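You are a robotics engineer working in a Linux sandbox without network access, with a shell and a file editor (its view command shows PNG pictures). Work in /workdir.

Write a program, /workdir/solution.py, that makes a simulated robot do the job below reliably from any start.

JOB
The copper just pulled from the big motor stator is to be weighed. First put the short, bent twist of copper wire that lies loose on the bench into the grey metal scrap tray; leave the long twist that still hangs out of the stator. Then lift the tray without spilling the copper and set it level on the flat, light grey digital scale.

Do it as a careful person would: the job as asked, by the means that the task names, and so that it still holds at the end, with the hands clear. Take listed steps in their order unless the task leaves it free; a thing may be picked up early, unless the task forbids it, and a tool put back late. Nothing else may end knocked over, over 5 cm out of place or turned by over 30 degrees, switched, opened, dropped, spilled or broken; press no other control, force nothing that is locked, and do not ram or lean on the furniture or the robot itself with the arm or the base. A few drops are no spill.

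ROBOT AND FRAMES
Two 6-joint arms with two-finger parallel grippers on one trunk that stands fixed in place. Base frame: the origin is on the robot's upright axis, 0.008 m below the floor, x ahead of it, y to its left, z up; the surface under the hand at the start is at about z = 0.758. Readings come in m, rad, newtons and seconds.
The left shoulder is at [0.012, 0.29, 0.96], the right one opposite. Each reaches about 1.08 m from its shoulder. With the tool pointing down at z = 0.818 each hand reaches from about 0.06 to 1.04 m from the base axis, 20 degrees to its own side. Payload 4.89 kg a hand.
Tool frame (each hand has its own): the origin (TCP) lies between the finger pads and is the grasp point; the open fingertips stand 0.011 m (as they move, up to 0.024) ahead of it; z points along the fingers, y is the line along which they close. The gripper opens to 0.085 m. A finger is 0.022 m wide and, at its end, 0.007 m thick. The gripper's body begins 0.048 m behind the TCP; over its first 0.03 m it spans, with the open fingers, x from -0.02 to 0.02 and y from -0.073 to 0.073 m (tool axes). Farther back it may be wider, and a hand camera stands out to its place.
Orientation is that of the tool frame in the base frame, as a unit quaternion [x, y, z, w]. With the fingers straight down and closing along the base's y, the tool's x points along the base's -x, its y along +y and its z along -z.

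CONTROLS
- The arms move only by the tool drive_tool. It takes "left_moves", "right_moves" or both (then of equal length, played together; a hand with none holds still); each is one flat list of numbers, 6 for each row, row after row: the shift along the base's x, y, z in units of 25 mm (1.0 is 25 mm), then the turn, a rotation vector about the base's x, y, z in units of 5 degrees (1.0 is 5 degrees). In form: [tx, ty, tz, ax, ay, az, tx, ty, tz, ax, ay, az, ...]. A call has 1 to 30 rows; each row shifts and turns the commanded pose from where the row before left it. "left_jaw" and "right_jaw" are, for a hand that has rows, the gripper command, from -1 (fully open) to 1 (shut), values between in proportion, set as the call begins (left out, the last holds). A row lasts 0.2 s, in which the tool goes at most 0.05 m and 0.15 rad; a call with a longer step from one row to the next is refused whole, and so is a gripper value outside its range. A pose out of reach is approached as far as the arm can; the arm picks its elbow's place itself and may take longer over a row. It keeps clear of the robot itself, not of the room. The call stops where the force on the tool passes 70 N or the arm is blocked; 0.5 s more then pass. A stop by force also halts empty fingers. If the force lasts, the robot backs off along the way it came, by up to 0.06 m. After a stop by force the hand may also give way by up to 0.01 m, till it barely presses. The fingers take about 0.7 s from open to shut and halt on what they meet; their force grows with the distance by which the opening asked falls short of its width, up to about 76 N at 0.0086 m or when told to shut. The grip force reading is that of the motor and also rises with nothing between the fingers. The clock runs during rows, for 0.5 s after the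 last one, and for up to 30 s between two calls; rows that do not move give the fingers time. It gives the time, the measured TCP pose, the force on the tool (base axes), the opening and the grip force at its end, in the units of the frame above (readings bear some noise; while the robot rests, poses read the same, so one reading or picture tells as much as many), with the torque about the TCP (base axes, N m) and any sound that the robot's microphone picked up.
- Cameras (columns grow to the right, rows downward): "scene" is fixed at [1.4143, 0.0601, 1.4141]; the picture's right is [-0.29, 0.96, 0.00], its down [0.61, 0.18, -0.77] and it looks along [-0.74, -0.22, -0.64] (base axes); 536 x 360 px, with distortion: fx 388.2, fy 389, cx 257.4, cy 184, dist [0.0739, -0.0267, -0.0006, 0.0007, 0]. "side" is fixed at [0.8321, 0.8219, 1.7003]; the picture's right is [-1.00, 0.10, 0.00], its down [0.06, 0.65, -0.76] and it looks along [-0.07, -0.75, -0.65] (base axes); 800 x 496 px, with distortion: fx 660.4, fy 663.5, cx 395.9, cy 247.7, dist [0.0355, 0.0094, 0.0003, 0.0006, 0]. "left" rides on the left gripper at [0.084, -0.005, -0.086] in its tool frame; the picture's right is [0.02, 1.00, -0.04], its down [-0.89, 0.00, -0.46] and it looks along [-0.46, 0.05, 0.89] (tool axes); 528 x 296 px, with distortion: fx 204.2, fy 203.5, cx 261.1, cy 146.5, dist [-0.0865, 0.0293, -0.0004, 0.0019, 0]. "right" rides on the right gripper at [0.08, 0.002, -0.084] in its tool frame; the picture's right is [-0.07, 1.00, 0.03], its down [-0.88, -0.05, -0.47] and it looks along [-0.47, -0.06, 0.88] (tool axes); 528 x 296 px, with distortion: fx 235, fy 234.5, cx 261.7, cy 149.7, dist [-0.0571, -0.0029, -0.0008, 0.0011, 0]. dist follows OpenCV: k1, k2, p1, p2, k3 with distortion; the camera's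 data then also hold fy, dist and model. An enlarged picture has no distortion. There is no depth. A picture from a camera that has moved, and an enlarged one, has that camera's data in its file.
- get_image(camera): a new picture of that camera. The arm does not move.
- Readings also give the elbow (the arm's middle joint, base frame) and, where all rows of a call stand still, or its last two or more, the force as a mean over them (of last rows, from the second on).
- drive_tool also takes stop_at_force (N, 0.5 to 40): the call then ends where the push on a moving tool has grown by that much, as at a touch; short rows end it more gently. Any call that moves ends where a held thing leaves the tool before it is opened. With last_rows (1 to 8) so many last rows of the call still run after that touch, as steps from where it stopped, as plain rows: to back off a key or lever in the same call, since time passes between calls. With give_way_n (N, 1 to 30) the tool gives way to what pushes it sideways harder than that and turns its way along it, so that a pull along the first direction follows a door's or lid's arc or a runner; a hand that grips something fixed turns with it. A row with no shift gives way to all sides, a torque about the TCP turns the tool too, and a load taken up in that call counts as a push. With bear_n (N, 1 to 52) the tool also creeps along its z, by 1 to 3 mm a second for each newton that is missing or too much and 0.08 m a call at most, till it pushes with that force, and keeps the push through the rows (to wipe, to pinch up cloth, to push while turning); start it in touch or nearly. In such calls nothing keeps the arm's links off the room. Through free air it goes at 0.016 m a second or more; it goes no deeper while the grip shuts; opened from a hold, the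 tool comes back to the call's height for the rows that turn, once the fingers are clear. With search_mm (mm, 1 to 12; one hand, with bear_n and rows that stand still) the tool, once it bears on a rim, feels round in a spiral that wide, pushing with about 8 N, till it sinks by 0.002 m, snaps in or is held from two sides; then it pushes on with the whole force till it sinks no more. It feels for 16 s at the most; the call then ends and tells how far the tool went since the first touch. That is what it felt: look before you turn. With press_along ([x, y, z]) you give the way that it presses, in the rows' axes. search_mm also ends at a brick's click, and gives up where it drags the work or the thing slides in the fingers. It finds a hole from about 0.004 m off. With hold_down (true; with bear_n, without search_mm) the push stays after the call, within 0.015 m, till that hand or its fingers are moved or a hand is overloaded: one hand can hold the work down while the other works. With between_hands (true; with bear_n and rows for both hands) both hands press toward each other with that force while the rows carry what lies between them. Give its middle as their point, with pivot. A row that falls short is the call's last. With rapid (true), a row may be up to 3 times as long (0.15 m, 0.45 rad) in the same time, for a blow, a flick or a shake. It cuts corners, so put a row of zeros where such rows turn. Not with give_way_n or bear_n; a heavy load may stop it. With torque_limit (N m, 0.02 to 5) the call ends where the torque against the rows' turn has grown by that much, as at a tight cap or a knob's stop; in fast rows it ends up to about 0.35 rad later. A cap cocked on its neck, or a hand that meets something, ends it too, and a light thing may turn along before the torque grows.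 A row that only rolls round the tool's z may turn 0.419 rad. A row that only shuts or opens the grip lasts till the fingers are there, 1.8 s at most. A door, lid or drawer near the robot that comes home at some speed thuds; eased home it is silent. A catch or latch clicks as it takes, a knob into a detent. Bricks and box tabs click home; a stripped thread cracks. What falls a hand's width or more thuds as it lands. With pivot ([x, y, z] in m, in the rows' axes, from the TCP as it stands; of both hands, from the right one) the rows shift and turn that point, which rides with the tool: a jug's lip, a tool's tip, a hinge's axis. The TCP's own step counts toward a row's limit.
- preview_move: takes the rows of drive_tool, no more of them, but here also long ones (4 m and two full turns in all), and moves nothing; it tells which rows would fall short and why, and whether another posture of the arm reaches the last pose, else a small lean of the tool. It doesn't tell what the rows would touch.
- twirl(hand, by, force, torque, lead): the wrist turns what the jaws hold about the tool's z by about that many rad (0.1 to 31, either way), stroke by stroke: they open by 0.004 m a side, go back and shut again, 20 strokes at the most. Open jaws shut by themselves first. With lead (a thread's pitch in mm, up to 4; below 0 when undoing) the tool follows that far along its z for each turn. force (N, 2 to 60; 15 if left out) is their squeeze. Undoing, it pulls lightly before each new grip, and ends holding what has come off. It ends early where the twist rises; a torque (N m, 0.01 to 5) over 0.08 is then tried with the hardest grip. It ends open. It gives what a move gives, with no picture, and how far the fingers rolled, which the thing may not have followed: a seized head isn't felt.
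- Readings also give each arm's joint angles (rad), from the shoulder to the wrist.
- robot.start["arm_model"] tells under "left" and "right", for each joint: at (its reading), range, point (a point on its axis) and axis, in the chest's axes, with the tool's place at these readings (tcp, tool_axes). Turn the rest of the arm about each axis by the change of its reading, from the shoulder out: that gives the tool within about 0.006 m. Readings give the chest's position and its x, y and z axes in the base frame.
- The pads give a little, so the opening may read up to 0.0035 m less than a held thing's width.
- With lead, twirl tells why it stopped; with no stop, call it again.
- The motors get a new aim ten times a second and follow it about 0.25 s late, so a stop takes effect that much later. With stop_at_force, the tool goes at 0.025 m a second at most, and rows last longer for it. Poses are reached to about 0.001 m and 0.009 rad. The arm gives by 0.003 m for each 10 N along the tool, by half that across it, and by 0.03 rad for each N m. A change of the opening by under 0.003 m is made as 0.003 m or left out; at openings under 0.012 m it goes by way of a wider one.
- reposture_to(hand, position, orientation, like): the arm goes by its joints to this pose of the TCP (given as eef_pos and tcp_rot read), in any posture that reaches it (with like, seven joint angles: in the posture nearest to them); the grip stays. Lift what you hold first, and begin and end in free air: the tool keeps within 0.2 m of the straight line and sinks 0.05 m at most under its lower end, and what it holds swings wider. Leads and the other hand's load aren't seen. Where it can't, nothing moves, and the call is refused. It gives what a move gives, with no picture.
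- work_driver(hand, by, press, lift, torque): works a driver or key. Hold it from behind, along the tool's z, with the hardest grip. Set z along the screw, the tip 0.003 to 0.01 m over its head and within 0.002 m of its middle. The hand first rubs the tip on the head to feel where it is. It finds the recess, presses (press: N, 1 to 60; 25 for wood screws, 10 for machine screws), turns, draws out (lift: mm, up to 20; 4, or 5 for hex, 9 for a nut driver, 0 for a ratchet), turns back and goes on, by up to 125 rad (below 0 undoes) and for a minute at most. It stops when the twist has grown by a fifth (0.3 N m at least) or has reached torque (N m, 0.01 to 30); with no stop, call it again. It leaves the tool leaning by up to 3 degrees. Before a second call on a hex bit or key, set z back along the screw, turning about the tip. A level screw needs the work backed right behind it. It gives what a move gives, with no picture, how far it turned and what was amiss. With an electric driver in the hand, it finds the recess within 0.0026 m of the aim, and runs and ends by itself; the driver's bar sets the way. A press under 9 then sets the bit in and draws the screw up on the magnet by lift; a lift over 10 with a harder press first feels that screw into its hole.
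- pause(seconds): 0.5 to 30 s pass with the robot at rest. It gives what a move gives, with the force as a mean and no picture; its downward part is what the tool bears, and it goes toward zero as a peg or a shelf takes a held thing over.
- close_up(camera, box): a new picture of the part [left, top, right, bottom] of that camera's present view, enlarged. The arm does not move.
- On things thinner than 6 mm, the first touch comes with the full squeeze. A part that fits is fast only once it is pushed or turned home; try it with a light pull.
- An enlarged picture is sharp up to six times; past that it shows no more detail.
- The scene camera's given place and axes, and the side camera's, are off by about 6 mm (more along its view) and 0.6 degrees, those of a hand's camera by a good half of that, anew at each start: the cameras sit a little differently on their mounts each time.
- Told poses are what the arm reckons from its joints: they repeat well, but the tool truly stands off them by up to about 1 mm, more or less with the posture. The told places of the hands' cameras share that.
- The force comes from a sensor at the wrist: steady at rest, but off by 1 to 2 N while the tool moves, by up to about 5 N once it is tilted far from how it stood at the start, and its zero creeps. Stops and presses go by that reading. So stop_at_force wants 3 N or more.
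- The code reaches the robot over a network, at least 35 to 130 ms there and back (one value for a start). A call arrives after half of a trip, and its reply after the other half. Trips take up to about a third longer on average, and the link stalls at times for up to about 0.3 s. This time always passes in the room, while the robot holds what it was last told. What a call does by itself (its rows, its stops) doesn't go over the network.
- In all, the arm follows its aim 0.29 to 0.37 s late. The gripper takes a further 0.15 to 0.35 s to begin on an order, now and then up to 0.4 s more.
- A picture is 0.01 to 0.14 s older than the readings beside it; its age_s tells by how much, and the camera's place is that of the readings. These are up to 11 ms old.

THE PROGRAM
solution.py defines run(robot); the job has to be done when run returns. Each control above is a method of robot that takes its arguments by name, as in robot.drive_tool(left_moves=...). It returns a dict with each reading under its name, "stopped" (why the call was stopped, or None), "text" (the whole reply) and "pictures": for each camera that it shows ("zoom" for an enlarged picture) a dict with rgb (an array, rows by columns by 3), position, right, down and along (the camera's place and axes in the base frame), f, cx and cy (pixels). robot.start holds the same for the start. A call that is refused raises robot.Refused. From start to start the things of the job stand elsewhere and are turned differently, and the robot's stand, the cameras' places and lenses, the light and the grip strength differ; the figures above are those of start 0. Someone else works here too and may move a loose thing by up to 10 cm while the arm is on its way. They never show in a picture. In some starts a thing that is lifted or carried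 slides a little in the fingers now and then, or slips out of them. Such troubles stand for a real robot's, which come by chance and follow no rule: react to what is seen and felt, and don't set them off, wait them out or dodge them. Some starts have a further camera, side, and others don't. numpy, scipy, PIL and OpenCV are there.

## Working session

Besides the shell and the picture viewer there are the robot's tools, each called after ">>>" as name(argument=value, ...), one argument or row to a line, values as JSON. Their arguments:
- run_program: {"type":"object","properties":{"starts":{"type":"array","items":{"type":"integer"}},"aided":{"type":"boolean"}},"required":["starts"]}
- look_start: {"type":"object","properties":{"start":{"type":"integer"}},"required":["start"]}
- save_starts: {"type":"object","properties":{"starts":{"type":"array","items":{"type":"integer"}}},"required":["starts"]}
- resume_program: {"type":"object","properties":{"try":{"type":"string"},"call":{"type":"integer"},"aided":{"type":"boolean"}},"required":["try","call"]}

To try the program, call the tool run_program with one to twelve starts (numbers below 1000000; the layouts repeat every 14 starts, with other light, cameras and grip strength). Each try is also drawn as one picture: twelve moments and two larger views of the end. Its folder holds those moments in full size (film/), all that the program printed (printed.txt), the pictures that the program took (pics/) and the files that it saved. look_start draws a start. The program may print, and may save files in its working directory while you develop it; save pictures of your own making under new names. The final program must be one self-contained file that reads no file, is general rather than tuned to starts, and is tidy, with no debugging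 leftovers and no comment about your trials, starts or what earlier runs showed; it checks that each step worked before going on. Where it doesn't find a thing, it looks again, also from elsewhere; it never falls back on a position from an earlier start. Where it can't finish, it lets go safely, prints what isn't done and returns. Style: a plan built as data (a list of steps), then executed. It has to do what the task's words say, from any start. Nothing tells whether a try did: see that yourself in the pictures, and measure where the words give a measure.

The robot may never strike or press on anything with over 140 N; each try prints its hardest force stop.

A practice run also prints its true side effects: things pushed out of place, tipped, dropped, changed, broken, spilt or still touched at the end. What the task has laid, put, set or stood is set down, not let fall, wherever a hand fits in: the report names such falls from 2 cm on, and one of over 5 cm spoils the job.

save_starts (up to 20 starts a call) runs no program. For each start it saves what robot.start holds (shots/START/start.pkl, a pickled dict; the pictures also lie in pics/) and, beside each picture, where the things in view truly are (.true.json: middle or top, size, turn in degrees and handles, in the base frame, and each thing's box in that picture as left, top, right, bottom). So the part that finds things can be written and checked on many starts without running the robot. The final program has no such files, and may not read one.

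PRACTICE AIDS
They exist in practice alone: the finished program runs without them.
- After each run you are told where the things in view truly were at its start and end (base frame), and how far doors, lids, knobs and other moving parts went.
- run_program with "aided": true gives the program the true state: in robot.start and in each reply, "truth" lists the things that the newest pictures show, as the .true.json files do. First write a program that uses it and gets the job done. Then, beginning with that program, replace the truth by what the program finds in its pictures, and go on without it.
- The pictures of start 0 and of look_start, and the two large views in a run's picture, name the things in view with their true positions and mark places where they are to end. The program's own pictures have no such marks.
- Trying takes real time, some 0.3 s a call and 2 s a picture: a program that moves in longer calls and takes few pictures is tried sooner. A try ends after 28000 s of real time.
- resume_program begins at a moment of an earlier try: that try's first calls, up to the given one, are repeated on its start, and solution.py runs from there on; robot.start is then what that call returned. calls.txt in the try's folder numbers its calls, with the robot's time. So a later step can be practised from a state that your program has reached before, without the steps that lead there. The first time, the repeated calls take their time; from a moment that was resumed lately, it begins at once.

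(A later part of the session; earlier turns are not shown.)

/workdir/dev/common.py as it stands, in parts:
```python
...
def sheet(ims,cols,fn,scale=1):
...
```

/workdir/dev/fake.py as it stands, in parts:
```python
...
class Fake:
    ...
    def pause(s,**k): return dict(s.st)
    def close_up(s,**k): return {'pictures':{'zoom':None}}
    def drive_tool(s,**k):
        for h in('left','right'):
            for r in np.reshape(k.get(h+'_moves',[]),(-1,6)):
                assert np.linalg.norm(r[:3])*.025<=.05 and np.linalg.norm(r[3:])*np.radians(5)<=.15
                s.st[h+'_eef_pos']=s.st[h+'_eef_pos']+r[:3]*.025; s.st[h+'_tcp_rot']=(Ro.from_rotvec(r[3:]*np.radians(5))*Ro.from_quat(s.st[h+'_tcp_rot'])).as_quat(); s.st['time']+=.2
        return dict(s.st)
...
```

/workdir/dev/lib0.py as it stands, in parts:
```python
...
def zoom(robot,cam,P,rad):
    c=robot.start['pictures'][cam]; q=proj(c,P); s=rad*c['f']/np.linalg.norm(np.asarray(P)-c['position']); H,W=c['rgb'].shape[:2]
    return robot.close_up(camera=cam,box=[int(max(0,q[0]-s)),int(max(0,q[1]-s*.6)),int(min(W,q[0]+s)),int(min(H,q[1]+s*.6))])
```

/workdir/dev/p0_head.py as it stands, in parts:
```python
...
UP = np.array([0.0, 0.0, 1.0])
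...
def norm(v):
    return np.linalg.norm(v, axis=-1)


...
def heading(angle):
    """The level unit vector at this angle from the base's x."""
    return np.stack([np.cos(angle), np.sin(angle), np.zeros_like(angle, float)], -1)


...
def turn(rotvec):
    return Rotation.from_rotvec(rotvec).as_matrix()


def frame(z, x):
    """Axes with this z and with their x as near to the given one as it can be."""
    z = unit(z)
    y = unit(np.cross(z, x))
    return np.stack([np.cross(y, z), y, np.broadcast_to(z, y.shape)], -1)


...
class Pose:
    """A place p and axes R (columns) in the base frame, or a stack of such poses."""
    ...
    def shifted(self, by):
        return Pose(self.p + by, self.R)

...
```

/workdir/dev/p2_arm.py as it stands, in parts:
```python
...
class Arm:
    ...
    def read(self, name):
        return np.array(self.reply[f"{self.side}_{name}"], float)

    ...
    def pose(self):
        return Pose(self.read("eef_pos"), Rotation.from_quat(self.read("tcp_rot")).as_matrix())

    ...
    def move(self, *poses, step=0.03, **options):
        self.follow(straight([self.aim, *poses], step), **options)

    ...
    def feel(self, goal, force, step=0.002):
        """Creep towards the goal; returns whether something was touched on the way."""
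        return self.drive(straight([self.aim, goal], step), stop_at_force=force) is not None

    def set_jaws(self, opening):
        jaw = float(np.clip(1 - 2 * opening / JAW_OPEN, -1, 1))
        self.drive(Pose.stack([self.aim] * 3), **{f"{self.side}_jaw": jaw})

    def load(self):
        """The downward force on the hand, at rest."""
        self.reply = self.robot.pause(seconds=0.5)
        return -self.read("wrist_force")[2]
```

>>> run_program(
  starts=[3,10,11],
  aided=true,
)

```text
start 3: the program ran to its end; ended at 116 s after 79 calls; force stops 0; side effects: none; picture: runs/006_start3/film.png
truly, at the start (base frame, m): pulled copper coil middle [0.444, -0.881, 0.76]; copper scrap tray top [0.69, -0.746, 0.753], turned -180.0 degrees; copper scrap tray middle [0.69, -0.746, 0.779], turned -180.0 degrees; scrap scale pan top [0.208, -0.718, 0.769], turned -104.0 degrees
truly, at the end (base frame, m): pulled copper coil middle [0.253, -0.717, 0.781]; copper scrap tray top [0.254, -0.717, 0.771], turned 125.0 degrees; copper scrap tray middle [0.254, -0.717, 0.797], turned 125.0 degrees; scrap scale pan top [0.208, -0.717, 0.769], turned -104.0 degrees; scrap scale middle [0.19, -0.713, 0.76], turned -104.0 degrees; scrap scale tare button middle [0.093, -0.745, 0.77], slid to -0.0 (shut 0.0, open 0.002); press lever middle [-0.13, -0.696, 0.93], turned to -0.0 degrees (shut 0.0, open 100.0); flat screwdriver middle [0.114, -0.836, 0.763], turned -26.0 degrees; steel bar middle [0.337, -0.84, 0.756], turned -102.0 degrees; half drawn copper coil middle [0.282, -0.99, 0.787]; rubber sealing ring middle [-0.044, -0.816, 0.754], turned -180.0 degrees; bolt and nut middle [-0.087, -0.749, 0.759], turned 154.0 degrees; bolt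 and nut middle [-0.096, -0.786, 0.759], turned 159.0 degrees; hex nut middle [-0.06, -0.907, 0.755], turned -163.0 degrees
truly, parts that move: scrap scale tare button slides from 0 (shut) to 2 (open) mm: -0 at the start, -0 to -0 on the way, -0 at the end; press lever turns from 0 (shut) to 100 (open) degrees: -0 at the start, -0 to -0 on the way, -0 at the end
t left 2.8
snap first right 2.8
snap over right 11.0
snap over2 right 13.7
snap stator right 17.1
snap tray right 25.7
snap twist right 31.4
grip right 0.5603505353724277 [ 0.4482 -0.8557  0.7751] 15.999999999999996 0.020735290232810275
snap hover right 35.1
touch True [ 0.0003  0.0007 -0.    ]
w 0.0168 36.6
snap held right 47.5
   MOVED pulled copper coil [0.444, -0.881, 0.76] None -> [0.383, -0.775, 0.858] None None
{'name': 'pulled copper coil', 'centre': [0.383, -0.775, 0.858], 'corners': [[0.456, -0.821, 0.859], [0.456, -0.821, 0.859], [0.353, -0.731, 0.858], [0.316, -0.775, 0.857]], 'top_z': 0.859} 0.0168
snap held2 right 51.2
   MOVED pulled copper coil [0.383, -0.775, 0.858] None -> [0.691, -0.746, 0.858] None None
{'name': 'pulled copper coil', 'centre': [0.691, -0.746, 0.858], 'corners': [[0.764, -0.792, 0.858], [0.764, -0.792, 0.858], [0.66, -0.702, 0.858], [0.624, -0.746, 0.856]], 'top_z': 0.858} 0.0168
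touch True [-0.0012  0.      0.002 ]
snap scale right 66.6
   MOVED pulled copper coil [0.691, -0.746, 0.858] None -> [0.689, -0.747, 0.763] None None
snap tray2 right 76.6
carry right [ 0.0002 -0.125   0.037 ] 0.0 off [[-0.045 -0.012  0.024]] -55.00000000000004 [0.016 0.054 0.08  0.066 0.036 0.016 0.044 0.023]
snap wall right 83.5
allows True
touch False
load 12.3 0.0033 56.2 [ 1.44 -0.03  0.  ]
snap lifted right 94.1
   MOVED pulled copper coil [0.689, -0.747, 0.763] None -> [0.688, -0.746, 0.8] None None
   MOVED copper scrap tray [0.69, -0.746, 0.779] -180.0 -> [0.69, -0.746, 0.816] -180.0 1
snap mid right 97.5
   MOVED pulled copper coil [0.688, -0.746, 0.8] None -> [0.49, -0.683, 0.802] None None
   MOVED copper scrap tray [0.69, -0.746, 0.816] -180.0 -> [0.492, -0.683, 0.818] 165.0 1
snap mid scene 97.5
snap mid side 97.5
load 12.200000000000001 0.0033 [ 0.76 -1.25  0.02]
snap end right 103.2
   MOVED pulled copper coil [0.49, -0.683, 0.802] None -> [0.254, -0.717, 0.803] None None
   MOVED copper scrap tray [0.492, -0.683, 0.818] 165.0 -> [0.255, -0.717, 0.819] 125.0 1
snap end scene 103.2
snap end side 103.2
touch True 9.8 0.018899999999999917
snap final right 115.5
   MOVED pulled copper coil [0.254, -0.717, 0.803] None -> [0.253, -0.717, 0.781] None None
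   MOVED copper scrap tray [0.255, -0.717, 0.819] 125.0 -> [0.254, -0.717, 0.797] 125.0 0
snap final scene 115.5
snap final side 115.5
{'name': 'copper scrap tray', 'centre': [0.254, -0.717, 0.797], 'size': [0.343, 0.253, 0.055], 'yaw': 125.0, 'tilt': 0, 'foot_top_z': [0.769, 0.824]}

start 10: the program ran to its end; ended at 109 s after 77 calls; force stops 0; side effects: scale was pushed out of place; winding bar was pushed out of place; picture: runs/006_start10/film.png
truly, at the start (base frame, m): pulled copper coil middle [0.388, 0.888, 0.752]; copper scrap tray top [0.123, 0.979, 0.746], turned -47.0 degrees; copper scrap tray middle [0.123, 0.979, 0.771], turned -47.0 degrees; scrap scale pan top [0.411, 0.62, 0.761], turned 30.0 degrees; scrap scale middle [0.42, 0.604, 0.752], turned 30.0 degrees; scrap scale tare button middle [0.51, 0.558, 0.762], slid to -0.0 (shut 0.0, open 0.002); steel bar middle [0.43, 0.781, 0.749], turned 31.0 degrees; flat screwdriver middle [0.577, 0.614, 0.755], turned 106.0 degrees; half drawn copper coil middle [0.578, 0.842, 0.779]; press lever middle [0.637, 0.339, 0.922], turned to -0.0 degrees (shut 0.0, open 100.0); 21 mm shim ring middle [0.659, 0.581, 0.745], turned -57.0 degrees; burnt copper coil middle [0.521, 1.064, 1.002]; rubber sealing ring middle [0.669, 0.483, 0.746], turned -47.0 degrees; burnt copper coil middle [0.595, 1.045, 0.989]; burnt copper coil middle [0.469, 1.076, 0.966]; motor stator middle [0.563, 1.053, 0.952], turned -18.0 degrees
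truly, at the end (base frame, m): pulled copper coil middle [0.406, 0.814, 0.763]; copper scrap tray top [0.357, 0.752, 0.755], turned -53.0 degrees; copper scrap tray middle [0.356, 0.753, 0.78], turned -53.0 degrees; scrap scale pan top [0.478, 0.529, 0.761], turned 23.0 degrees; press lever middle [0.637, 0.339, 0.922], turned to -0.0 degrees (shut 0.0, open 100.0); flat screwdriver middle [0.585, 0.616, 0.755], turned 101.0 degrees; scrap scale middle [0.485, 0.513, 0.752], turned 23.0 degrees; scrap scale tare button middle [0.569, 0.455, 0.762], slid to -0.0 (shut 0.0, open 0.002); 21 mm shim ring middle [0.659, 0.581, 0.745], turned -57.0 degrees; rubber sealing ring middle [0.669, 0.483, 0.746], turned -47.0 degrees; bolt and nut middle [0.648, 0.405, 0.751], turned -74.0 degrees; bolt and nut middle [0.681, 0.425, 0.751], turned -69.0 degrees; bolt and nut middle [0.715, 0.439, 0.751], turned -64.0 degrees; terminal block middle [0.744, 0.484, 0.757], turned -89.0 degrees; hex nut middle [0.747, 0.532, 0.747], turned -30.0 degrees; press ram middle [0.691, 0.256, 0.845], slid to -0.0 (shut 0.0, open 0.038)
truly, parts that move: scrap scale tare button slides from 0 (shut) to 2 (open) mm: -0 at the start, -0 to -0 on the way, -0 at the end; press lever turns from 0 (shut) to 100 (open) degrees: -0 at the start, -0 to -0 on the way, -0 at the end; press ram slides from 0 (shut) to 38 (open) mm: -0 at the start, -0 to -0 on the way, -0 at the end
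[0.353, 0.773, 0.849], 'corners': [[0.35, 0.848, 0.853], [0.331, 0.856, 0.855], [0.344, 0.72, 0.847], [0.401, 0.728, 0.841]], 'top_z': 0.855} 0.0173
snap held2 left 50.6
   MOVED pulled copper coil [0.353, 0.773, 0.849] None -> [0.124, 0.982, 0.849] None None
{'name': 'pulled copper coil', 'centre': [0.124, 0.982, 0.849], 'corners': [[0.121, 1.057, 0.853], [0.103, 1.065, 0.855], [0.116, 0.929, 0.847], [0.172, 0.937, 0.84]], 'top_z': 0.855} 0.0173
touch True [-0.0002  0.0001  0.0027]
snap scale left 64.8
   MOVED pulled copper coil [0.124, 0.982, 0.849] None -> [0.125, 0.982, 0.755] None None
snap tray2 left 73.5
carry left [-0.0001 -0.125   0.037 ] 6.000000000000009 off [[-0.03  -0.012  0.024]] -67.99999999999997 [0.016 0.057 0.081 0.04  0.021 0.022 0.035 0.05 ]
snap wall left 79.3
allows True
touch False
load 11.8 0.0093 32.0 [-0.94  0.88 -0.02]
snap lifted left 89.5
   MOVED pulled copper coil [0.125, 0.982, 0.755] None -> [0.123, 0.977, 0.775] None None
   MOVED copper scrap tray [0.123, 0.979, 0.771] -47.0 -> [0.122, 0.977, 0.791] -48.0 9
snap mid left 93.0
   MOVED pulled copper coil [0.123, 0.977, 0.775] None -> [0.201, 0.797, 0.775] None None
   MOVED copper scrap tray [0.122, 0.977, 0.791] -48.0 -> [0.2, 0.797, 0.791] -63.0 9
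   MOVED steel bar [0.43, 0.781, 0.749] 31.0 -> [0.448, 0.764, 0.749] 49.0 0
   MOVED scrap scale [0.42, 0.604, 0.752] 30.0 -> [0.426, 0.595, 0.752] 28.0 0
snap mid scene 93.0
snap mid side 93.0
load 9.200000000000001 0.0333 [-1.18  1.23  3.86]
snap end left 98.2
   MOVED pulled copper coil [0.201, 0.797, 0.774] None -> [0.364, 0.758, 0.773] None None
   MOVED copper scrap tray [0.2, 0.797, 0.791] -64.0 -> [0.359, 0.759, 0.79] -55.0 9
   MOVED scrap scale [0.426, 0.594, 0.752] 28.0 -> [0.485, 0.513, 0.752] 23.0 0
   MOVED steel bar [0.448, 0.764, 0.749] 49.0 -> [0.536, 0.791, 0.749] 100.0 144
   MOVED flat screwdriver [0.577, 0.614, 0.755] 106.0 -> [0.584, 0.616, 0.755] 102.0 2
   MOVED scrap scale tare button [0.51, 0.558, 0.762] None -> [0.569, 0.456, 0.762] None None
snap end scene 98.2
snap end side 98.2
touch True 5.9 0.03829999999999989
snap final left 108.6
   MOVED pulled copper coil [0.364, 0.758, 0.773] None -> [0.406, 0.814, 0.763] None None
   MOVED copper scrap tray [0.359, 0.759, 0.79] -55.0 -> [0.356, 0.753, 0.78] -53.0 3
snap final scene 108.6
snap final side 108.6
{'name': 'copper scrap tray', 'centre': [0.356, 0.753, 0.78], 'size': [0.343, 0.253, 0.055], 'yaw': -53.0, 'tilt': 3, 'foot_top_z': [0.743, 0.818]}

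start 11: the program ran to its end; ended at 116 s after 206 calls; force stops 0; side effects: none; picture: runs/006_start11/film.png
truly, at the start (base frame, m): pulled copper coil middle [0.955, -0.245, 0.755]; copper scrap tray top [1.016, 0.029, 0.749], turned -131.0 degrees; copper scrap tray middle [1.016, 0.029, 0.774], turned -131.0 degrees; scrap scale pan top [0.691, -0.311, 0.764], turned -57.0 degrees; press lever middle [0.438, -0.555, 0.925], turned to -0.0 degrees (shut 0.0, open 100.0); scrap scale tare button middle [0.634, -0.414, 0.765], slid to -0.0 (shut 0.0, open 0.002); flat screwdriver middle [0.704, -0.464, 0.758], turned 23.0 degrees; scrap scale middle [0.676, -0.321, 0.755], turned -57.0 degrees; rubber sealing ring middle [0.585, -0.569, 0.749], turned -131.0 degrees; bolt and nut middle [0.505, -0.557, 0.754], turned -157.0 degrees; bolt and nut middle [0.528, -0.588, 0.754], turned -152.0 degrees; 21 mm shim ring middle [0.671, -0.576, 0.748], turned -125.0 degrees; press ram middle [0.361, -0.617, 0.848], slid to -0.0 (shut 0.0, open 0.038); bolt and nut middle [0.546, -0.62, 0.754], turned -148.0 degrees; terminal block middle [0.595, -0.644, 0.76], turned -173.0 degrees; hex nut middle [0.643, -0.642, 0.75], turned -114.0 degrees
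truly, at the end (base frame, m): pulled copper coil middle [0.65, -0.247, 0.776]; copper scrap tray top [0.704, -0.275, 0.767], turned 170.0 degrees; copper scrap tray middle [0.704, -0.275, 0.792], turned 170.0 degrees; scrap scale pan top [0.691, -0.311, 0.764], turned -57.0 degrees; scrap scale middle [0.676, -0.321, 0.755], turned -57.0 degrees; scrap scale tare button middle [0.634, -0.414, 0.765], slid to -0.0 (shut 0.0, open 0.002); press lever middle [0.438, -0.555, 0.925], turned to -0.0 degrees (shut 0.0, open 100.0); flat screwdriver middle [0.704, -0.464, 0.758], turned 23.0 degrees; steel bar middle [0.853, -0.299, 0.752], turned -53.0 degrees; rubber sealing ring middle [0.585, -0.569, 0.749], turned -131.0 degrees; bolt and nut middle [0.505, -0.557, 0.754], turned -157.0 degrees
truly, parts that move: press lever turns from 0 (shut) to 100 (open) degrees: -0 at the start, -0 to -0 on the way, -0 at the end; scrap scale tare button slides from 0 (shut) to 2 (open) mm: -0 at the start, -0 to -0 on the way, -0 at the end; press ram slides from 0 (shut) to 38 (open) mm: -0 at the start, -0 to -0 on the way, -0 at the end
irst scene 3.3
snap first side 3.3
snap first left 3.3
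snap first right 3.3
NO VIEW over
NO VIEW over2
snap stator right 17.4
snap tray right 20.7
snap twist right 23.8
grip right 0.5376152639646052 [ 0.9437 -0.2262  0.7701] 15.999999999999996 0.01647295538498926
snap hover right 27.6
touch True [0.0005 0.0006 0.001 ]
w 0.0168 30.5
snap held right 40.0
   MOVED pulled copper coil [0.955, -0.245, 0.755] None -> [0.837, -0.221, 0.851] None None
{'name': 'pulled copper coil', 'centre': [0.837, -0.221, 0.851], 'corners': [[0.912, -0.209, 0.854], [0.917, -0.189, 0.855], [0.784, -0.219, 0.851], [0.797, -0.274, 0.847]], 'top_z': 0.855} 0.0168
snap held2 right 43.0
   MOVED pulled copper coil [0.837, -0.221, 0.851] None -> [0.964, -0.001, 0.852] None None
{'name': 'pulled copper coil', 'centre': [0.964, -0.001, 0.852], 'corners': [[0.973, -0.067, 0.848], [1.008, 0.06, 0.854], [0.998, 0.078, 0.855], [0.924, -0.037, 0.851]], 'top_z': 0.855} 0.0168
touch True [-0.0003  0.0002  0.003 ]
snap scale right 57.1
   MOVED pulled copper coil [0.964, -0.001, 0.852] None -> [0.965, -0.002, 0.758] None None
snap tray2 right 65.0
carry left [ 0.0091 -0.125   0.037 ] 0.0 off [[-0.03  -0.024  0.024]] -58.99999999999999 [0.016 0.055 0.083 0.068 0.038 0.021 0.053 0.097]
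snap wall left 81.0
allows True
touch False
load 12.1 0.0032 50.8 [0.87 1.11 0.01]
snap lifted left 91.6
   MOVED pulled copper coil [0.965, -0.002, 0.758] None -> [0.96, -0.001, 0.796] None None
   MOVED copper scrap tray [1.016, 0.029, 0.774] -131.0 -> [1.012, 0.03, 0.812] -131.0 1
snap mid left 96.0
   MOVED pulled copper coil [0.96, -0.001, 0.796] None -> [0.779, -0.092, 0.797] None None
   MOVED copper scrap tray [1.012, 0.03, 0.812] -131.0 -> [0.837, -0.076, 0.813] -147.0 1
snap mid scene 96.0
snap mid side 96.0
load 11.5 0.0032 [ 1.39 -0.22  0.03]
snap end left 101.5
   MOVED pulled copper coil [0.779, -0.092, 0.797] None -> [0.65, -0.246, 0.797] None None
   MOVED copper scrap tray [0.837, -0.076, 0.813] -147.0 -> [0.703, -0.274, 0.813] 170.0 1
snap end scene 101.5
snap end side 101.5
touch True 9.8 0.01869999999999994
snap final left 116.2
   MOVED pulled copper coil [0.65, -0.246, 0.797] None -> [0.65, -0.247, 0.776] None None
   MOVED copper scrap tray [0.703, -0.274, 0.813] 170.0 -> [0.704, -0.275, 0.792] 170.0 0
snap final scene 116.2
snap final side 116.2
{'name': 'copper scrap tray', 'centre': [0.704, -0.275, 0.792], 'size': [0.343, 0.253, 0.055], 'yaw': 170.0, 'tilt': 0, 'foot_top_z': [0.764, 0.819]}
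```

```bash
cd /workdir/dev; grep "^w " ../runs/006_start*/printed.txt; sed -n 50,66p ../runs/006_start10/calls.txt | tr '\n' ';'; cat p0_head.py p2_arm.py > ../solution.py; cat >> ../solution.py <<'E'
def run(robot):
    r=robot.drive_tool(left_moves=[0.]*30,right_moves=[0.]*30,left_jaw=1,right_jaw=1)
    print('GRIP',r['left_grasp_force'],r['right_grasp_force'],r['left_gripper_width'])
E
```

```text
../runs/006_start10/printed.txt:w 0.0173 19.3
../runs/006_start11/printed.txt:w 0.0168 30.5
../runs/006_start3/printed.txt:w 0.0168 36.6
50 79.3 s drive_tool;51 79.4 s close_up;52 79.5 s preview_move;53 80.7 s drive_tool;54 83.4 s drive_tool;55 84.5 s pause;56 86.4 s drive_tool;57 88.4 s drive_tool;58 89.5 s pause;59 89.7 s close_up;60 93.0 s drive_tool;61 93.1 s close_up;62 93.2 s close_up;63 93.3 s close_up;64 97.1 s drive_tool;65 98.2 s pause;66 98.3 s close_up;
```

>>> run_program(
  starts=[0,3,10,11],
  aided=true,
)

```text
start 0: the program ran to its end; ended at 2 s after 1 calls; force stops 0; side effects: none; picture: runs/007_start0/film.png
truly, at the start (base frame, m): pulled copper coil middle [0.865, -0.352, 0.766]; copper scrap tray top [0.955, -0.086, 0.76], turned -137.0 degrees; copper scrap tray middle [0.955, -0.086, 0.785], turned -137.0 degrees; scrap scale pan top [0.585, -0.365, 0.776], turned -46.0 degrees; scrap scale middle [0.572, -0.378, 0.767], turned -46.0 degrees; scrap scale tare button middle [0.549, -0.477, 0.777], slid to -0.0 (shut 0.0, open 0.002); steel bar middle [0.758, -0.395, 0.763], turned -59.0 degrees; half drawn copper coil middle [0.819, -0.542, 0.793]; flat screwdriver middle [0.591, -0.542, 0.77], turned 16.0 degrees; burnt copper coil middle [1.041, -0.484, 1.017]; burnt copper coil middle [1.023, -0.559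, 1.004]; 21 mm shim ring middle [0.568, -0.647, 0.759], turned -93.0 degrees; burnt copper coil middle [1.001, -0.602, 0.955]; motor stator middle [1.031, -0.526, 0.967], turned -108.0 degrees; burnt copper coil middle [1.053, -0.433, 0.981]; press lever middle [0.316, -0.603, 0.937], turned to -0.0 degrees (shut 0.0, open 100.0)
truly, at the end (base frame, m): pulled copper coil middle [0.865, -0.352, 0.766]; copper scrap tray top [0.955, -0.086, 0.76], turned -137.0 degrees; copper scrap tray middle [0.955, -0.086, 0.785], turned -137.0 degrees; scrap scale pan top [0.585, -0.365, 0.776], turned -46.0 degrees; scrap scale middle [0.572, -0.378, 0.767], turned -46.0 degrees; scrap scale tare button middle [0.549, -0.477, 0.777], slid to -0.0 (shut 0.0, open 0.002); steel bar middle [0.758, -0.395, 0.763], turned -59.0 degrees; half drawn copper coil middle [0.819, -0.542, 0.793]; flat screwdriver middle [0.591, -0.542, 0.77], turned 16.0 degrees; burnt copper coil middle [1.041, -0.484, 1.017]; 21 mm shim ring middle [0.568, -0.647, 0.759], turned -93.0 degrees; burnt copper coil middle [1.001, -0.602, 0.955]; motor stator middle [1.031, -0.526, 0.967], turned -108.0 degrees; press lever middle [0.316, -0.603, 0.937], turned to -0.0 degrees (shut 0.0, open 100.0); rubber sealing ring middle [0.461, -0.634, 0.761], turned -137.0 degrees; burnt copper coil middle [1.012, -0.604, 0.881]
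truly, parts that move: scrap scale tare button slides from 0 (shut) to 2 (open) mm: -0 at the start, -0 to -0 on the way, -0 at the end; press lever turns from 0 (shut) to 100 (open) degrees: -0 at the start, -0 to -0 on the way, -0 at the end
GRIP 55.4 55.6 0.0

start 3: the program ran to its end; ended at 3 s after 1 calls; force stops 0; side effects: none; picture: runs/007_start3/film.png
truly, at the start (base frame, m): pulled copper coil middle [0.444, -0.881, 0.76]; copper scrap tray top [0.69, -0.746, 0.753], turned -180.0 degrees; copper scrap tray middle [0.69, -0.746, 0.779], turned -180.0 degrees; scrap scale pan top [0.208, -0.718, 0.769], turned -104.0 degrees
truly, at the end (base frame, m): pulled copper coil middle [0.444, -0.881, 0.76]; copper scrap tray top [0.69, -0.746, 0.753], turned -180.0 degrees; copper scrap tray middle [0.69, -0.746, 0.779], turned -180.0 degrees; scrap scale pan top [0.208, -0.718, 0.769], turned -104.0 degrees
GRIP 48.2 48.9 0.0

start 10: the program ran to its end; ended at 3 s after 1 calls; force stops 0; side effects: none; picture: runs/007_start10/film.png
truly, at the start (base frame, m): pulled copper coil middle [0.388, 0.888, 0.752]; copper scrap tray top [0.123, 0.979, 0.746], turned -47.0 degrees; copper scrap tray middle [0.123, 0.979, 0.771], turned -47.0 degrees; scrap scale pan top [0.411, 0.62, 0.761], turned 30.0 degrees; scrap scale middle [0.42, 0.604, 0.752], turned 30.0 degrees; scrap scale tare button middle [0.51, 0.558, 0.762], slid to -0.0 (shut 0.0, open 0.002); steel bar middle [0.43, 0.781, 0.749], turned 31.0 degrees; flat screwdriver middle [0.577, 0.614, 0.755], turned 106.0 degrees; half drawn copper coil middle [0.578, 0.842, 0.779]; press lever middle [0.637, 0.339, 0.922], turned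 to -0.0 degrees (shut 0.0, open 100.0); 21 mm shim ring middle [0.659, 0.581, 0.745], turned -57.0 degrees; burnt copper coil middle [0.521, 1.064, 1.002]; rubber sealing ring middle [0.669, 0.483, 0.746], turned -47.0 degrees; burnt copper coil middle [0.595, 1.045, 0.989]; burnt copper coil middle [0.469, 1.076, 0.966]; motor stator middle [0.563, 1.053, 0.952], turned -18.0 degrees
truly, at the end (base frame, m): pulled copper coil middle [0.388, 0.888, 0.752]; copper scrap tray top [0.123, 0.979, 0.746], turned -47.0 degrees; copper scrap tray middle [0.123, 0.979, 0.771], turned -47.0 degrees; scrap scale pan top [0.411, 0.62, 0.761], turned 30.0 degrees; scrap scale middle [0.42, 0.604, 0.752], turned 30.0 degrees; scrap scale tare button middle [0.51, 0.558, 0.762], slid to -0.0 (shut 0.0, open 0.002); steel bar middle [0.43, 0.781, 0.749], turned 31.0 degrees; flat screwdriver middle [0.577, 0.614, 0.755], turned 106.0 degrees; half drawn copper coil middle [0.578, 0.842, 0.779]; press lever middle [0.637, 0.339, 0.922], turned to -0.0 degrees (shut 0.0, open 100.0); 21 mm shim ring middle [0.659, 0.581, 0.745], turned -57.0 degrees; burnt copper coil middle [0.521, 1.064, 1.002]; rubber sealing ring middle [0.669, 0.483, 0.746], turned -47.0 degrees; burnt copper coil middle [0.595, 1.045, 0.989]; burnt copper coil middle [0.469, 1.076, 0.966]; motor stator middle [0.563, 1.053, 0.952], turned -18.0 degrees
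truly, parts that move: scrap scale tare button slides from 0 (shut) to 2 (open) mm: -0 at the start, -0 to -0 on the way, -0 at the end; press lever turns from 0 (shut) to 100 (open) degrees: -0 at the start, -0 to -0 on the way, -0 at the end
GRIP 26.2 27.4 0.0

start 11: the program ran to its end; ended at 3 s after 1 calls; force stops 0; side effects: none; picture: runs/007_start11/film.png
truly, at the start (base frame, m): pulled copper coil middle [0.955, -0.245, 0.755]; copper scrap tray top [1.016, 0.029, 0.749], turned -131.0 degrees; copper scrap tray middle [1.016, 0.029, 0.774], turned -131.0 degrees; scrap scale pan top [0.691, -0.311, 0.764], turned -57.0 degrees; press lever middle [0.438, -0.555, 0.925], turned to -0.0 degrees (shut 0.0, open 100.0); scrap scale tare button middle [0.634, -0.414, 0.765], slid to -0.0 (shut 0.0, open 0.002); flat screwdriver middle [0.704, -0.464, 0.758], turned 23.0 degrees; scrap scale middle [0.676, -0.321, 0.755], turned -57.0 degrees; rubber sealing ring middle [0.585, -0.569, 0.749], turned -131.0 degrees; bolt and nut middle [0.505, -0.557, 0.754], turned -157.0 degrees; bolt and nut middle [0.528, -0.588, 0.754], turned -152.0 degrees; 21 mm shim ring middle [0.671, -0.576, 0.748], turned -125.0 degrees; press ram middle [0.361, -0.617, 0.848], slid to -0.0 (shut 0.0, open 0.038); bolt and nut middle [0.546, -0.62, 0.754], turned -148.0 degrees; terminal block middle [0.595, -0.644, 0.76], turned -173.0 degrees; hex nut middle [0.643, -0.642, 0.75], turned -114.0 degrees
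truly, at the end (base frame, m): pulled copper coil middle [0.955, -0.245, 0.755]; copper scrap tray top [1.016, 0.029, 0.749], turned -131.0 degrees; copper scrap tray middle [1.016, 0.029, 0.774], turned -131.0 degrees; scrap scale pan top [0.691, -0.311, 0.764], turned -57.0 degrees; press lever middle [0.438, -0.555, 0.925], turned to -0.0 degrees (shut 0.0, open 100.0); scrap scale tare button middle [0.634, -0.414, 0.765], slid to -0.0 (shut 0.0, open 0.002); flat screwdriver middle [0.704, -0.464, 0.758], turned 23.0 degrees; scrap scale middle [0.676, -0.321, 0.755], turned -57.0 degrees; rubber sealing ring middle [0.585, -0.569, 0.749], turned -131.0 degrees; bolt and nut middle [0.505, -0.557, 0.754], turned -157.0 degrees; bolt and nut middle [0.528, -0.588, 0.754], turned -152.0 degrees; 21 mm shim ring middle [0.671, -0.576, 0.748], turned -125.0 degrees; press ram middle [0.361, -0.617, 0.848], slid to -0.0 (shut 0.0, open 0.038); bolt and nut middle [0.546, -0.62, 0.754], turned -148.0 degrees; terminal block middle [0.595, -0.644, 0.76], turned -173.0 degrees; hex nut middle [0.643, -0.642, 0.75], turned -114.0 degrees
truly, parts that move: press lever turns from 0 (shut) to 100 (open) degrees: -0 at the start, -0 to -0 on the way, -0 at the end; scrap scale tare button slides from 0 (shut) to 2 (open) mm: -0 at the start, -0 to -0 on the way, -0 at the end; press ram slides from 0 (shut) to 38 (open) mm: -0 at the start, -0 to -0 on the way, -0 at the end
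GRIP 40.3 44.2 0.0
```

```bash
cd /workdir/dev; cat > exp_base.py <<'E'
class A(Arm):
    def __init__(s,robot,side): s.robot,s.side,s.reply=robot,side,robot.start; s.aim=s.pose
def tr(robot):
    for x in robot.get_image(camera='scene')['truth']:
        if x['name']=='copper scrap tray' and 'tilt' in x: return x['centre'],x['tilt'],x['foot_top_z'][0]
def rep(a,tag,pic=True):
    L=a.load(); print(tag,'t',a.reply['time'],'load %.1f M %.2f'%(L,norm(a.read('moment')[:2])),'w',a.opening,a.read('grasp_force'),tr(a.robot) if pic else '')
E
cat p0_head.py p2_arm.py exp_base.py > ../solution.py; cat >> ../solution.py <<'E'
def run(robot):
    a=A(robot,'left'); g0=a.pose; u=heading(np.radians(-47.3))
    for lean in (0,-28):
        g=Pose(g0.p+UP*0.001*(lean!=0),frame(u*np.tan(np.radians(lean))*np.sign(g0.R[:,0]@u)*-1-UP,g0.R[:,0])); a.move(g)
        a.set_jaws(0); a.move(g.shifted(0.012*UP),step=0.004); rep(a,'lean%d'%lean,False)
        last=0
        for b in range(3,31,3):
            q=Pose(g.p+0.012*UP,turn(u*np.radians(b))@g.R); a.move(q); rep(a,b,b%6==0)
            if a.opening-last<0.0005:break
            last=a.opening
        a.move(q.shifted(0.03*UP),step=0.008); rep(a,'up')
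        robot.pause(seconds=15); rep(a,'wait')
        a.feel(q.shifted(-0.02*UP),8); a.set_jaws(0.036)
E
```

```text
(no output)
```

>>> resume_program(
  try="006_start10",
  call=55,
  aided=true,
)

```text
start 10: the program ran to its end; ended at 188 s after 74 calls; force stops 0; side effects: the hand isn't clear of scrap tray; picture: runs/008_start10/film.png
truly, at the start (base frame, m): pulled copper coil middle [0.388, 0.888, 0.752]; copper scrap tray top [0.123, 0.979, 0.746], turned -47.0 degrees; copper scrap tray middle [0.123, 0.979, 0.771], turned -47.0 degrees; scrap scale pan top [0.411, 0.62, 0.761], turned 30.0 degrees; scrap scale middle [0.42, 0.604, 0.752], turned 30.0 degrees; scrap scale tare button middle [0.51, 0.558, 0.762], slid to -0.0 (shut 0.0, open 0.002); steel bar middle [0.43, 0.781, 0.749], turned 31.0 degrees; flat screwdriver middle [0.577, 0.614, 0.755], turned 106.0 degrees; half drawn copper coil middle [0.578, 0.842, 0.779]; press lever middle [0.637, 0.339, 0.922], turned to -0.0 degrees (shut 0.0, open 100.0); 21 mm shim ring middle [0.659, 0.581, 0.745], turned -57.0 degrees; burnt copper coil middle [0.521, 1.064, 1.002]; rubber sealing ring middle [0.669, 0.483, 0.746], turned -47.0 degrees; burnt copper coil middle [0.595, 1.045, 0.989]; burnt copper coil middle [0.469, 1.076, 0.966]; motor stator middle [0.563, 1.053, 0.952], turned -18.0 degrees
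truly, at the end (base frame, m): pulled copper coil middle [0.129, 0.983, 0.755]; copper scrap tray top [0.128, 0.982, 0.746], turned -46.0 degrees; copper scrap tray middle [0.128, 0.982, 0.771], turned -46.0 degrees; scrap scale pan top [0.411, 0.62, 0.761], turned 30.0 degrees; small stator middle [-0.112, 1.195, 0.822], turned -47.0 degrees; torn cardboard middle [-0.116, 1.197, 0.745], turned -47.0 degrees; bearing housing middle [0.113, 1.255, 0.779], turned -47.0 degrees; steel bar middle [0.43, 0.781, 0.749], turned 31.0 degrees
truly, parts that move: scrap scale tare button slides from 0 (shut) to 2 (open) mm: -0 at the start, -0 to -0 on the way, -0 at the end; press lever turns from 0 (shut) to 100 (open) degrees: -0 at the start, -0 to -0 on the way, -0 at the end
lean0 t 90.2 load 9.2 M 0.69 w 0.0032 29.6 
3 t 92.2 load 10.7 M 0.99 w 0.0048 31.2 
6 t 94.2 load 10.9 M 1.15 w 0.0067 32.7 ([0.124, 0.98, 0.775], 2, 0.743)
9 t 96.3 load 11.0 M 1.24 w 0.009 32.0 
12 t 98.3 load 11.2 M 1.27 w 0.0102 32.7 ([0.124, 0.98, 0.775], 2, 0.743)
15 t 100.5 load 11.2 M 1.31 w 0.0115 33.4 
18 t 102.5 load 11.3 M 1.45 w 0.0134 33.5 ([0.124, 0.98, 0.775], 2, 0.744)
21 t 104.6 load 11.7 M 1.46 w 0.0154 34.0 
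24 t 106.6 load 12.1 M 1.61 w 0.0176 33.5 ([0.123, 0.98, 0.776], 1, 0.744)
27 t 108.7 load 12.3 M 1.72 w 0.0192 34.1 
30 t 110.7 load 10.6 M 1.30 w 0.0218 34.4 ([0.124, 0.98, 0.775], 2, 0.744)
up t 113.4 load 10.0 M 1.02 w 0.0208 33.9 ([0.125, 0.981, 0.785], 7, 0.743)
wait t 130.3 load 10.0 M 1.02 w 0.0208 34.0 ([0.125, 0.981, 0.785], 7, 0.743)
lean-28 t 142.6 load 9.7 M 1.18 w 0.0051 32.6 
3 t 144.6 load 9.3 M 1.23 w 0.007 34.2 
6 t 146.8 load 9.3 M 1.23 w 0.0093 33.8 ([0.123, 0.98, 0.776], 2, 0.743)
9 t 149.8 load 9.7 M 1.23 w 0.0112 34.0 
12 t 151.9 load 9.5 M 1.21 w 0.0131 33.8 ([0.124, 0.98, 0.777], 2, 0.743)
15 t 154.0 load 9.5 M 1.28 w 0.0154 33.9 
18 t 156.0 load 9.4 M 1.23 w 0.0166 33.8 ([0.124, 0.981, 0.776], 2, 0.743)
21 t 158.1 load 9.6 M 1.27 w 0.0182 33.5 
24 t 160.2 load 9.0 M 1.31 w 0.0205 33.2 ([0.125, 0.981, 0.776], 2, 0.743)
27 t 162.3 load 9.0 M 1.32 w 0.0221 34.0 
30 t 164.3 load 8.6 M 1.32 w 0.0237 34.5 ([0.126, 0.981, 0.775], 2, 0.743)
up t 167.0 load 7.0 M 0.85 w 0.0179 33.9 ([0.128, 0.983, 0.784], 6, 0.743)
wait t 183.8 load 6.9 M 0.85 w 0.0179 33.6 ([0.128, 0.983, 0.784], 6, 0.743)
```

```bash
cd /workdir/dev; cat p0_head.py p2_arm.py exp_base.py > ../solution.py; cat >> ../solution.py <<'E'
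def run(robot):
    a=A(robot,'left'); g0=a.pose; u=heading(np.radians(-47.3)); v=np.cross(UP,u)
    g=Pose(g0.p,frame(-UP,g0.R[:,0])); a.move(g); a.set_jaws(0.016)
    a.feel(g.shifted(-0.02*UP),4,0.001); print(a.pose.p-g.p); a.move(a.pose.shifted(0.001*UP)); g=a.aim; rep(a,'zero',False)
    a.set_jaws(0); a.move(g.shifted(0.008*UP),step=0.004); rep(a,'0',False)
    tip=g.p-0.024*UP-v*0.0015
    def at(b,h):
        R=turn(u*np.radians(b)); return Pose(tip+h*UP+R@(0.024*UP+v*a.opening/2),R@g.R)
    last=0
    for b in range(4,45,4):
        a.move(at(b,0.008)); rep(a,b,b>20)
        if a.opening-last<0.0007:break
        last=a.opening
    q=at(b,0.04); a.move(q,step=0.005); rep(a,'up')
    a.move(q.shifted(-0.04*v),q.shifted(-0.04*v+0.1*u),q.shifted(-0.04*v),q,step=0.02); rep(a,'moved')
    robot.pause(seconds=15); rep(a,'wait')
    robot.close_up(camera='left',box=[0,0,528,296]);robot.close_up(camera='side',box=[50,150,450,450])
    a.feel(q.shifted(-0.06*UP),8,0.0015);rep(a,'down'); a.set_jaws(a.opening+0.015); rep(a,'open')
E
```

```text
(no output)
```

>>> resume_program(
  try="006_start10",
  call=55,
  aided=true,
)

```text
start 10: the program ran to its end; ended at 145 s after 38 calls; force stops 0; side effects: the hand isn't clear of scrap tray; picture: runs/009_start10/film.png
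truly, at the start (base frame, m): pulled copper coil middle [0.388, 0.888, 0.752]; copper scrap tray top [0.123, 0.979, 0.746], turned -47.0 degrees; copper scrap tray middle [0.123, 0.979, 0.771], turned -47.0 degrees; scrap scale pan top [0.411, 0.62, 0.761], turned 30.0 degrees; scrap scale middle [0.42, 0.604, 0.752], turned 30.0 degrees; scrap scale tare button middle [0.51, 0.558, 0.762], slid to -0.0 (shut 0.0, open 0.002); steel bar middle [0.43, 0.781, 0.749], turned 31.0 degrees; flat screwdriver middle [0.577, 0.614, 0.755], turned 106.0 degrees; half drawn copper coil middle [0.578, 0.842, 0.779]; press lever middle [0.637, 0.339, 0.922], turned to -0.0 degrees (shut 0.0, open 100.0); 21 mm shim ring middle [0.659, 0.581, 0.745], turned -57.0 degrees; burnt copper coil middle [0.521, 1.064, 1.002]; rubber sealing ring middle [0.669, 0.483, 0.746], turned -47.0 degrees; burnt copper coil middle [0.595, 1.045, 0.989]; burnt copper coil middle [0.469, 1.076, 0.966]; motor stator middle [0.563, 1.053, 0.952], turned -18.0 degrees
truly, at the end (base frame, m): pulled copper coil middle [0.123, 0.981, 0.755]; copper scrap tray top [0.121, 0.98, 0.746], turned -47.0 degrees; copper scrap tray middle [0.121, 0.98, 0.771], turned -47.0 degrees; scrap scale pan top [0.411, 0.62, 0.761], turned 30.0 degrees; torn cardboard middle [-0.116, 1.197, 0.745], turned -47.0 degrees; small stator middle [-0.112, 1.195, 0.822], turned -47.0 degrees; bearing housing middle [0.113, 1.254, 0.779], turned -47.0 degrees; steel bar middle [0.43, 0.781, 0.749], turned 31.0 degrees
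truly, parts that move: scrap scale tare button slides from 0 (shut) to 2 (open) mm: -0 at the start, -0 to -0 on the way, -0 at the end; press lever turns from 0 (shut) to 100 (open) degrees: -0 at the start, -0 to -0 on the way, -0 at the end
[-0.0004  0.0006 -0.0096]
zero t 92.6 load -0.1 M 0.06 w 0.0163 0.0 
0 t 96.5 load 7.5 M 0.28 w 0.0029 29.8 
4 t 98.5 load 10.6 M 1.00 w 0.0048 31.3 
8 t 100.5 load 10.0 M 1.04 w 0.007 32.4 
12 t 102.5 load 11.3 M 1.29 w 0.0099 31.6 
16 t 104.5 load 11.2 M 1.32 w 0.0131 30.8 
20 t 106.5 load 11.7 M 1.42 w 0.0157 29.8 
24 t 108.6 load 11.8 M 1.37 w 0.0163 29.7 ([0.121, 0.979, 0.781], 3, 0.748)
up t 111.9 load 11.7 M 1.33 w 0.0173 29.4 ([0.12, 0.978, 0.821], 5, 0.783)
moved t 117.0 load 11.4 M 1.38 w 0.0176 30.4 ([0.121, 0.978, 0.82], 4, 0.783)
wait t 133.9 load 11.6 M 1.38 w 0.0176 29.9 ([0.121, 0.978, 0.82], 4, 0.783)
down t 142.0 load 9.7 M 1.42 w 0.0179 30.1 ([0.12, 0.978, 0.779], 4, 0.743)
open t 144.9 load -0.3 M 0.11 w 0.0323 0.0 ([0.121, 0.98, 0.771], 0, 0.743)
```

```bash
cd /workdir/dev; ls ../runs/006_start3 ../runs/009_start10/pics | head -30 | tr '\n' ' '; python3 -c "
from common import *
D=pickle.load(open(glob.glob('/workdir/runs/006_start3/**/data.pkl',recursive=True)[0],'rb'))
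ims=[]
for d in D:
    if d['cam']=='right' and d['tag'] not in('first','tray'):
        i=cv2.resize(d['pic']['rgb'],(440,247));cv2.putText(i,d['tag'],(5,20),0,.7,(255,255,0),2);ims.append(i)
ims+=[cv2.resize(cv2.imread(x)[...,::-1],(440,247)) for x in sorted(glob.glob('/workdir/runs/009_start10/pics/*zoom.png'))[-2:]]
sheet(ims,4,'a.png')"
```

```text
../runs/006_start3: calls.txt data.pkl film film.png pics printed.txt solution.py  ../runs/009_start10/pics: 094_scene.json 094_scene.png 097_scene.json 097_scene.png 100_scene.json 100_scene.png 104_scene.json 104_scene.png 105_zoom.json 105_zoom.png 106_zoom.json 106_zoom.png 110_scene.json 110_scene.png 113_scene.json 113_scene.png 
```

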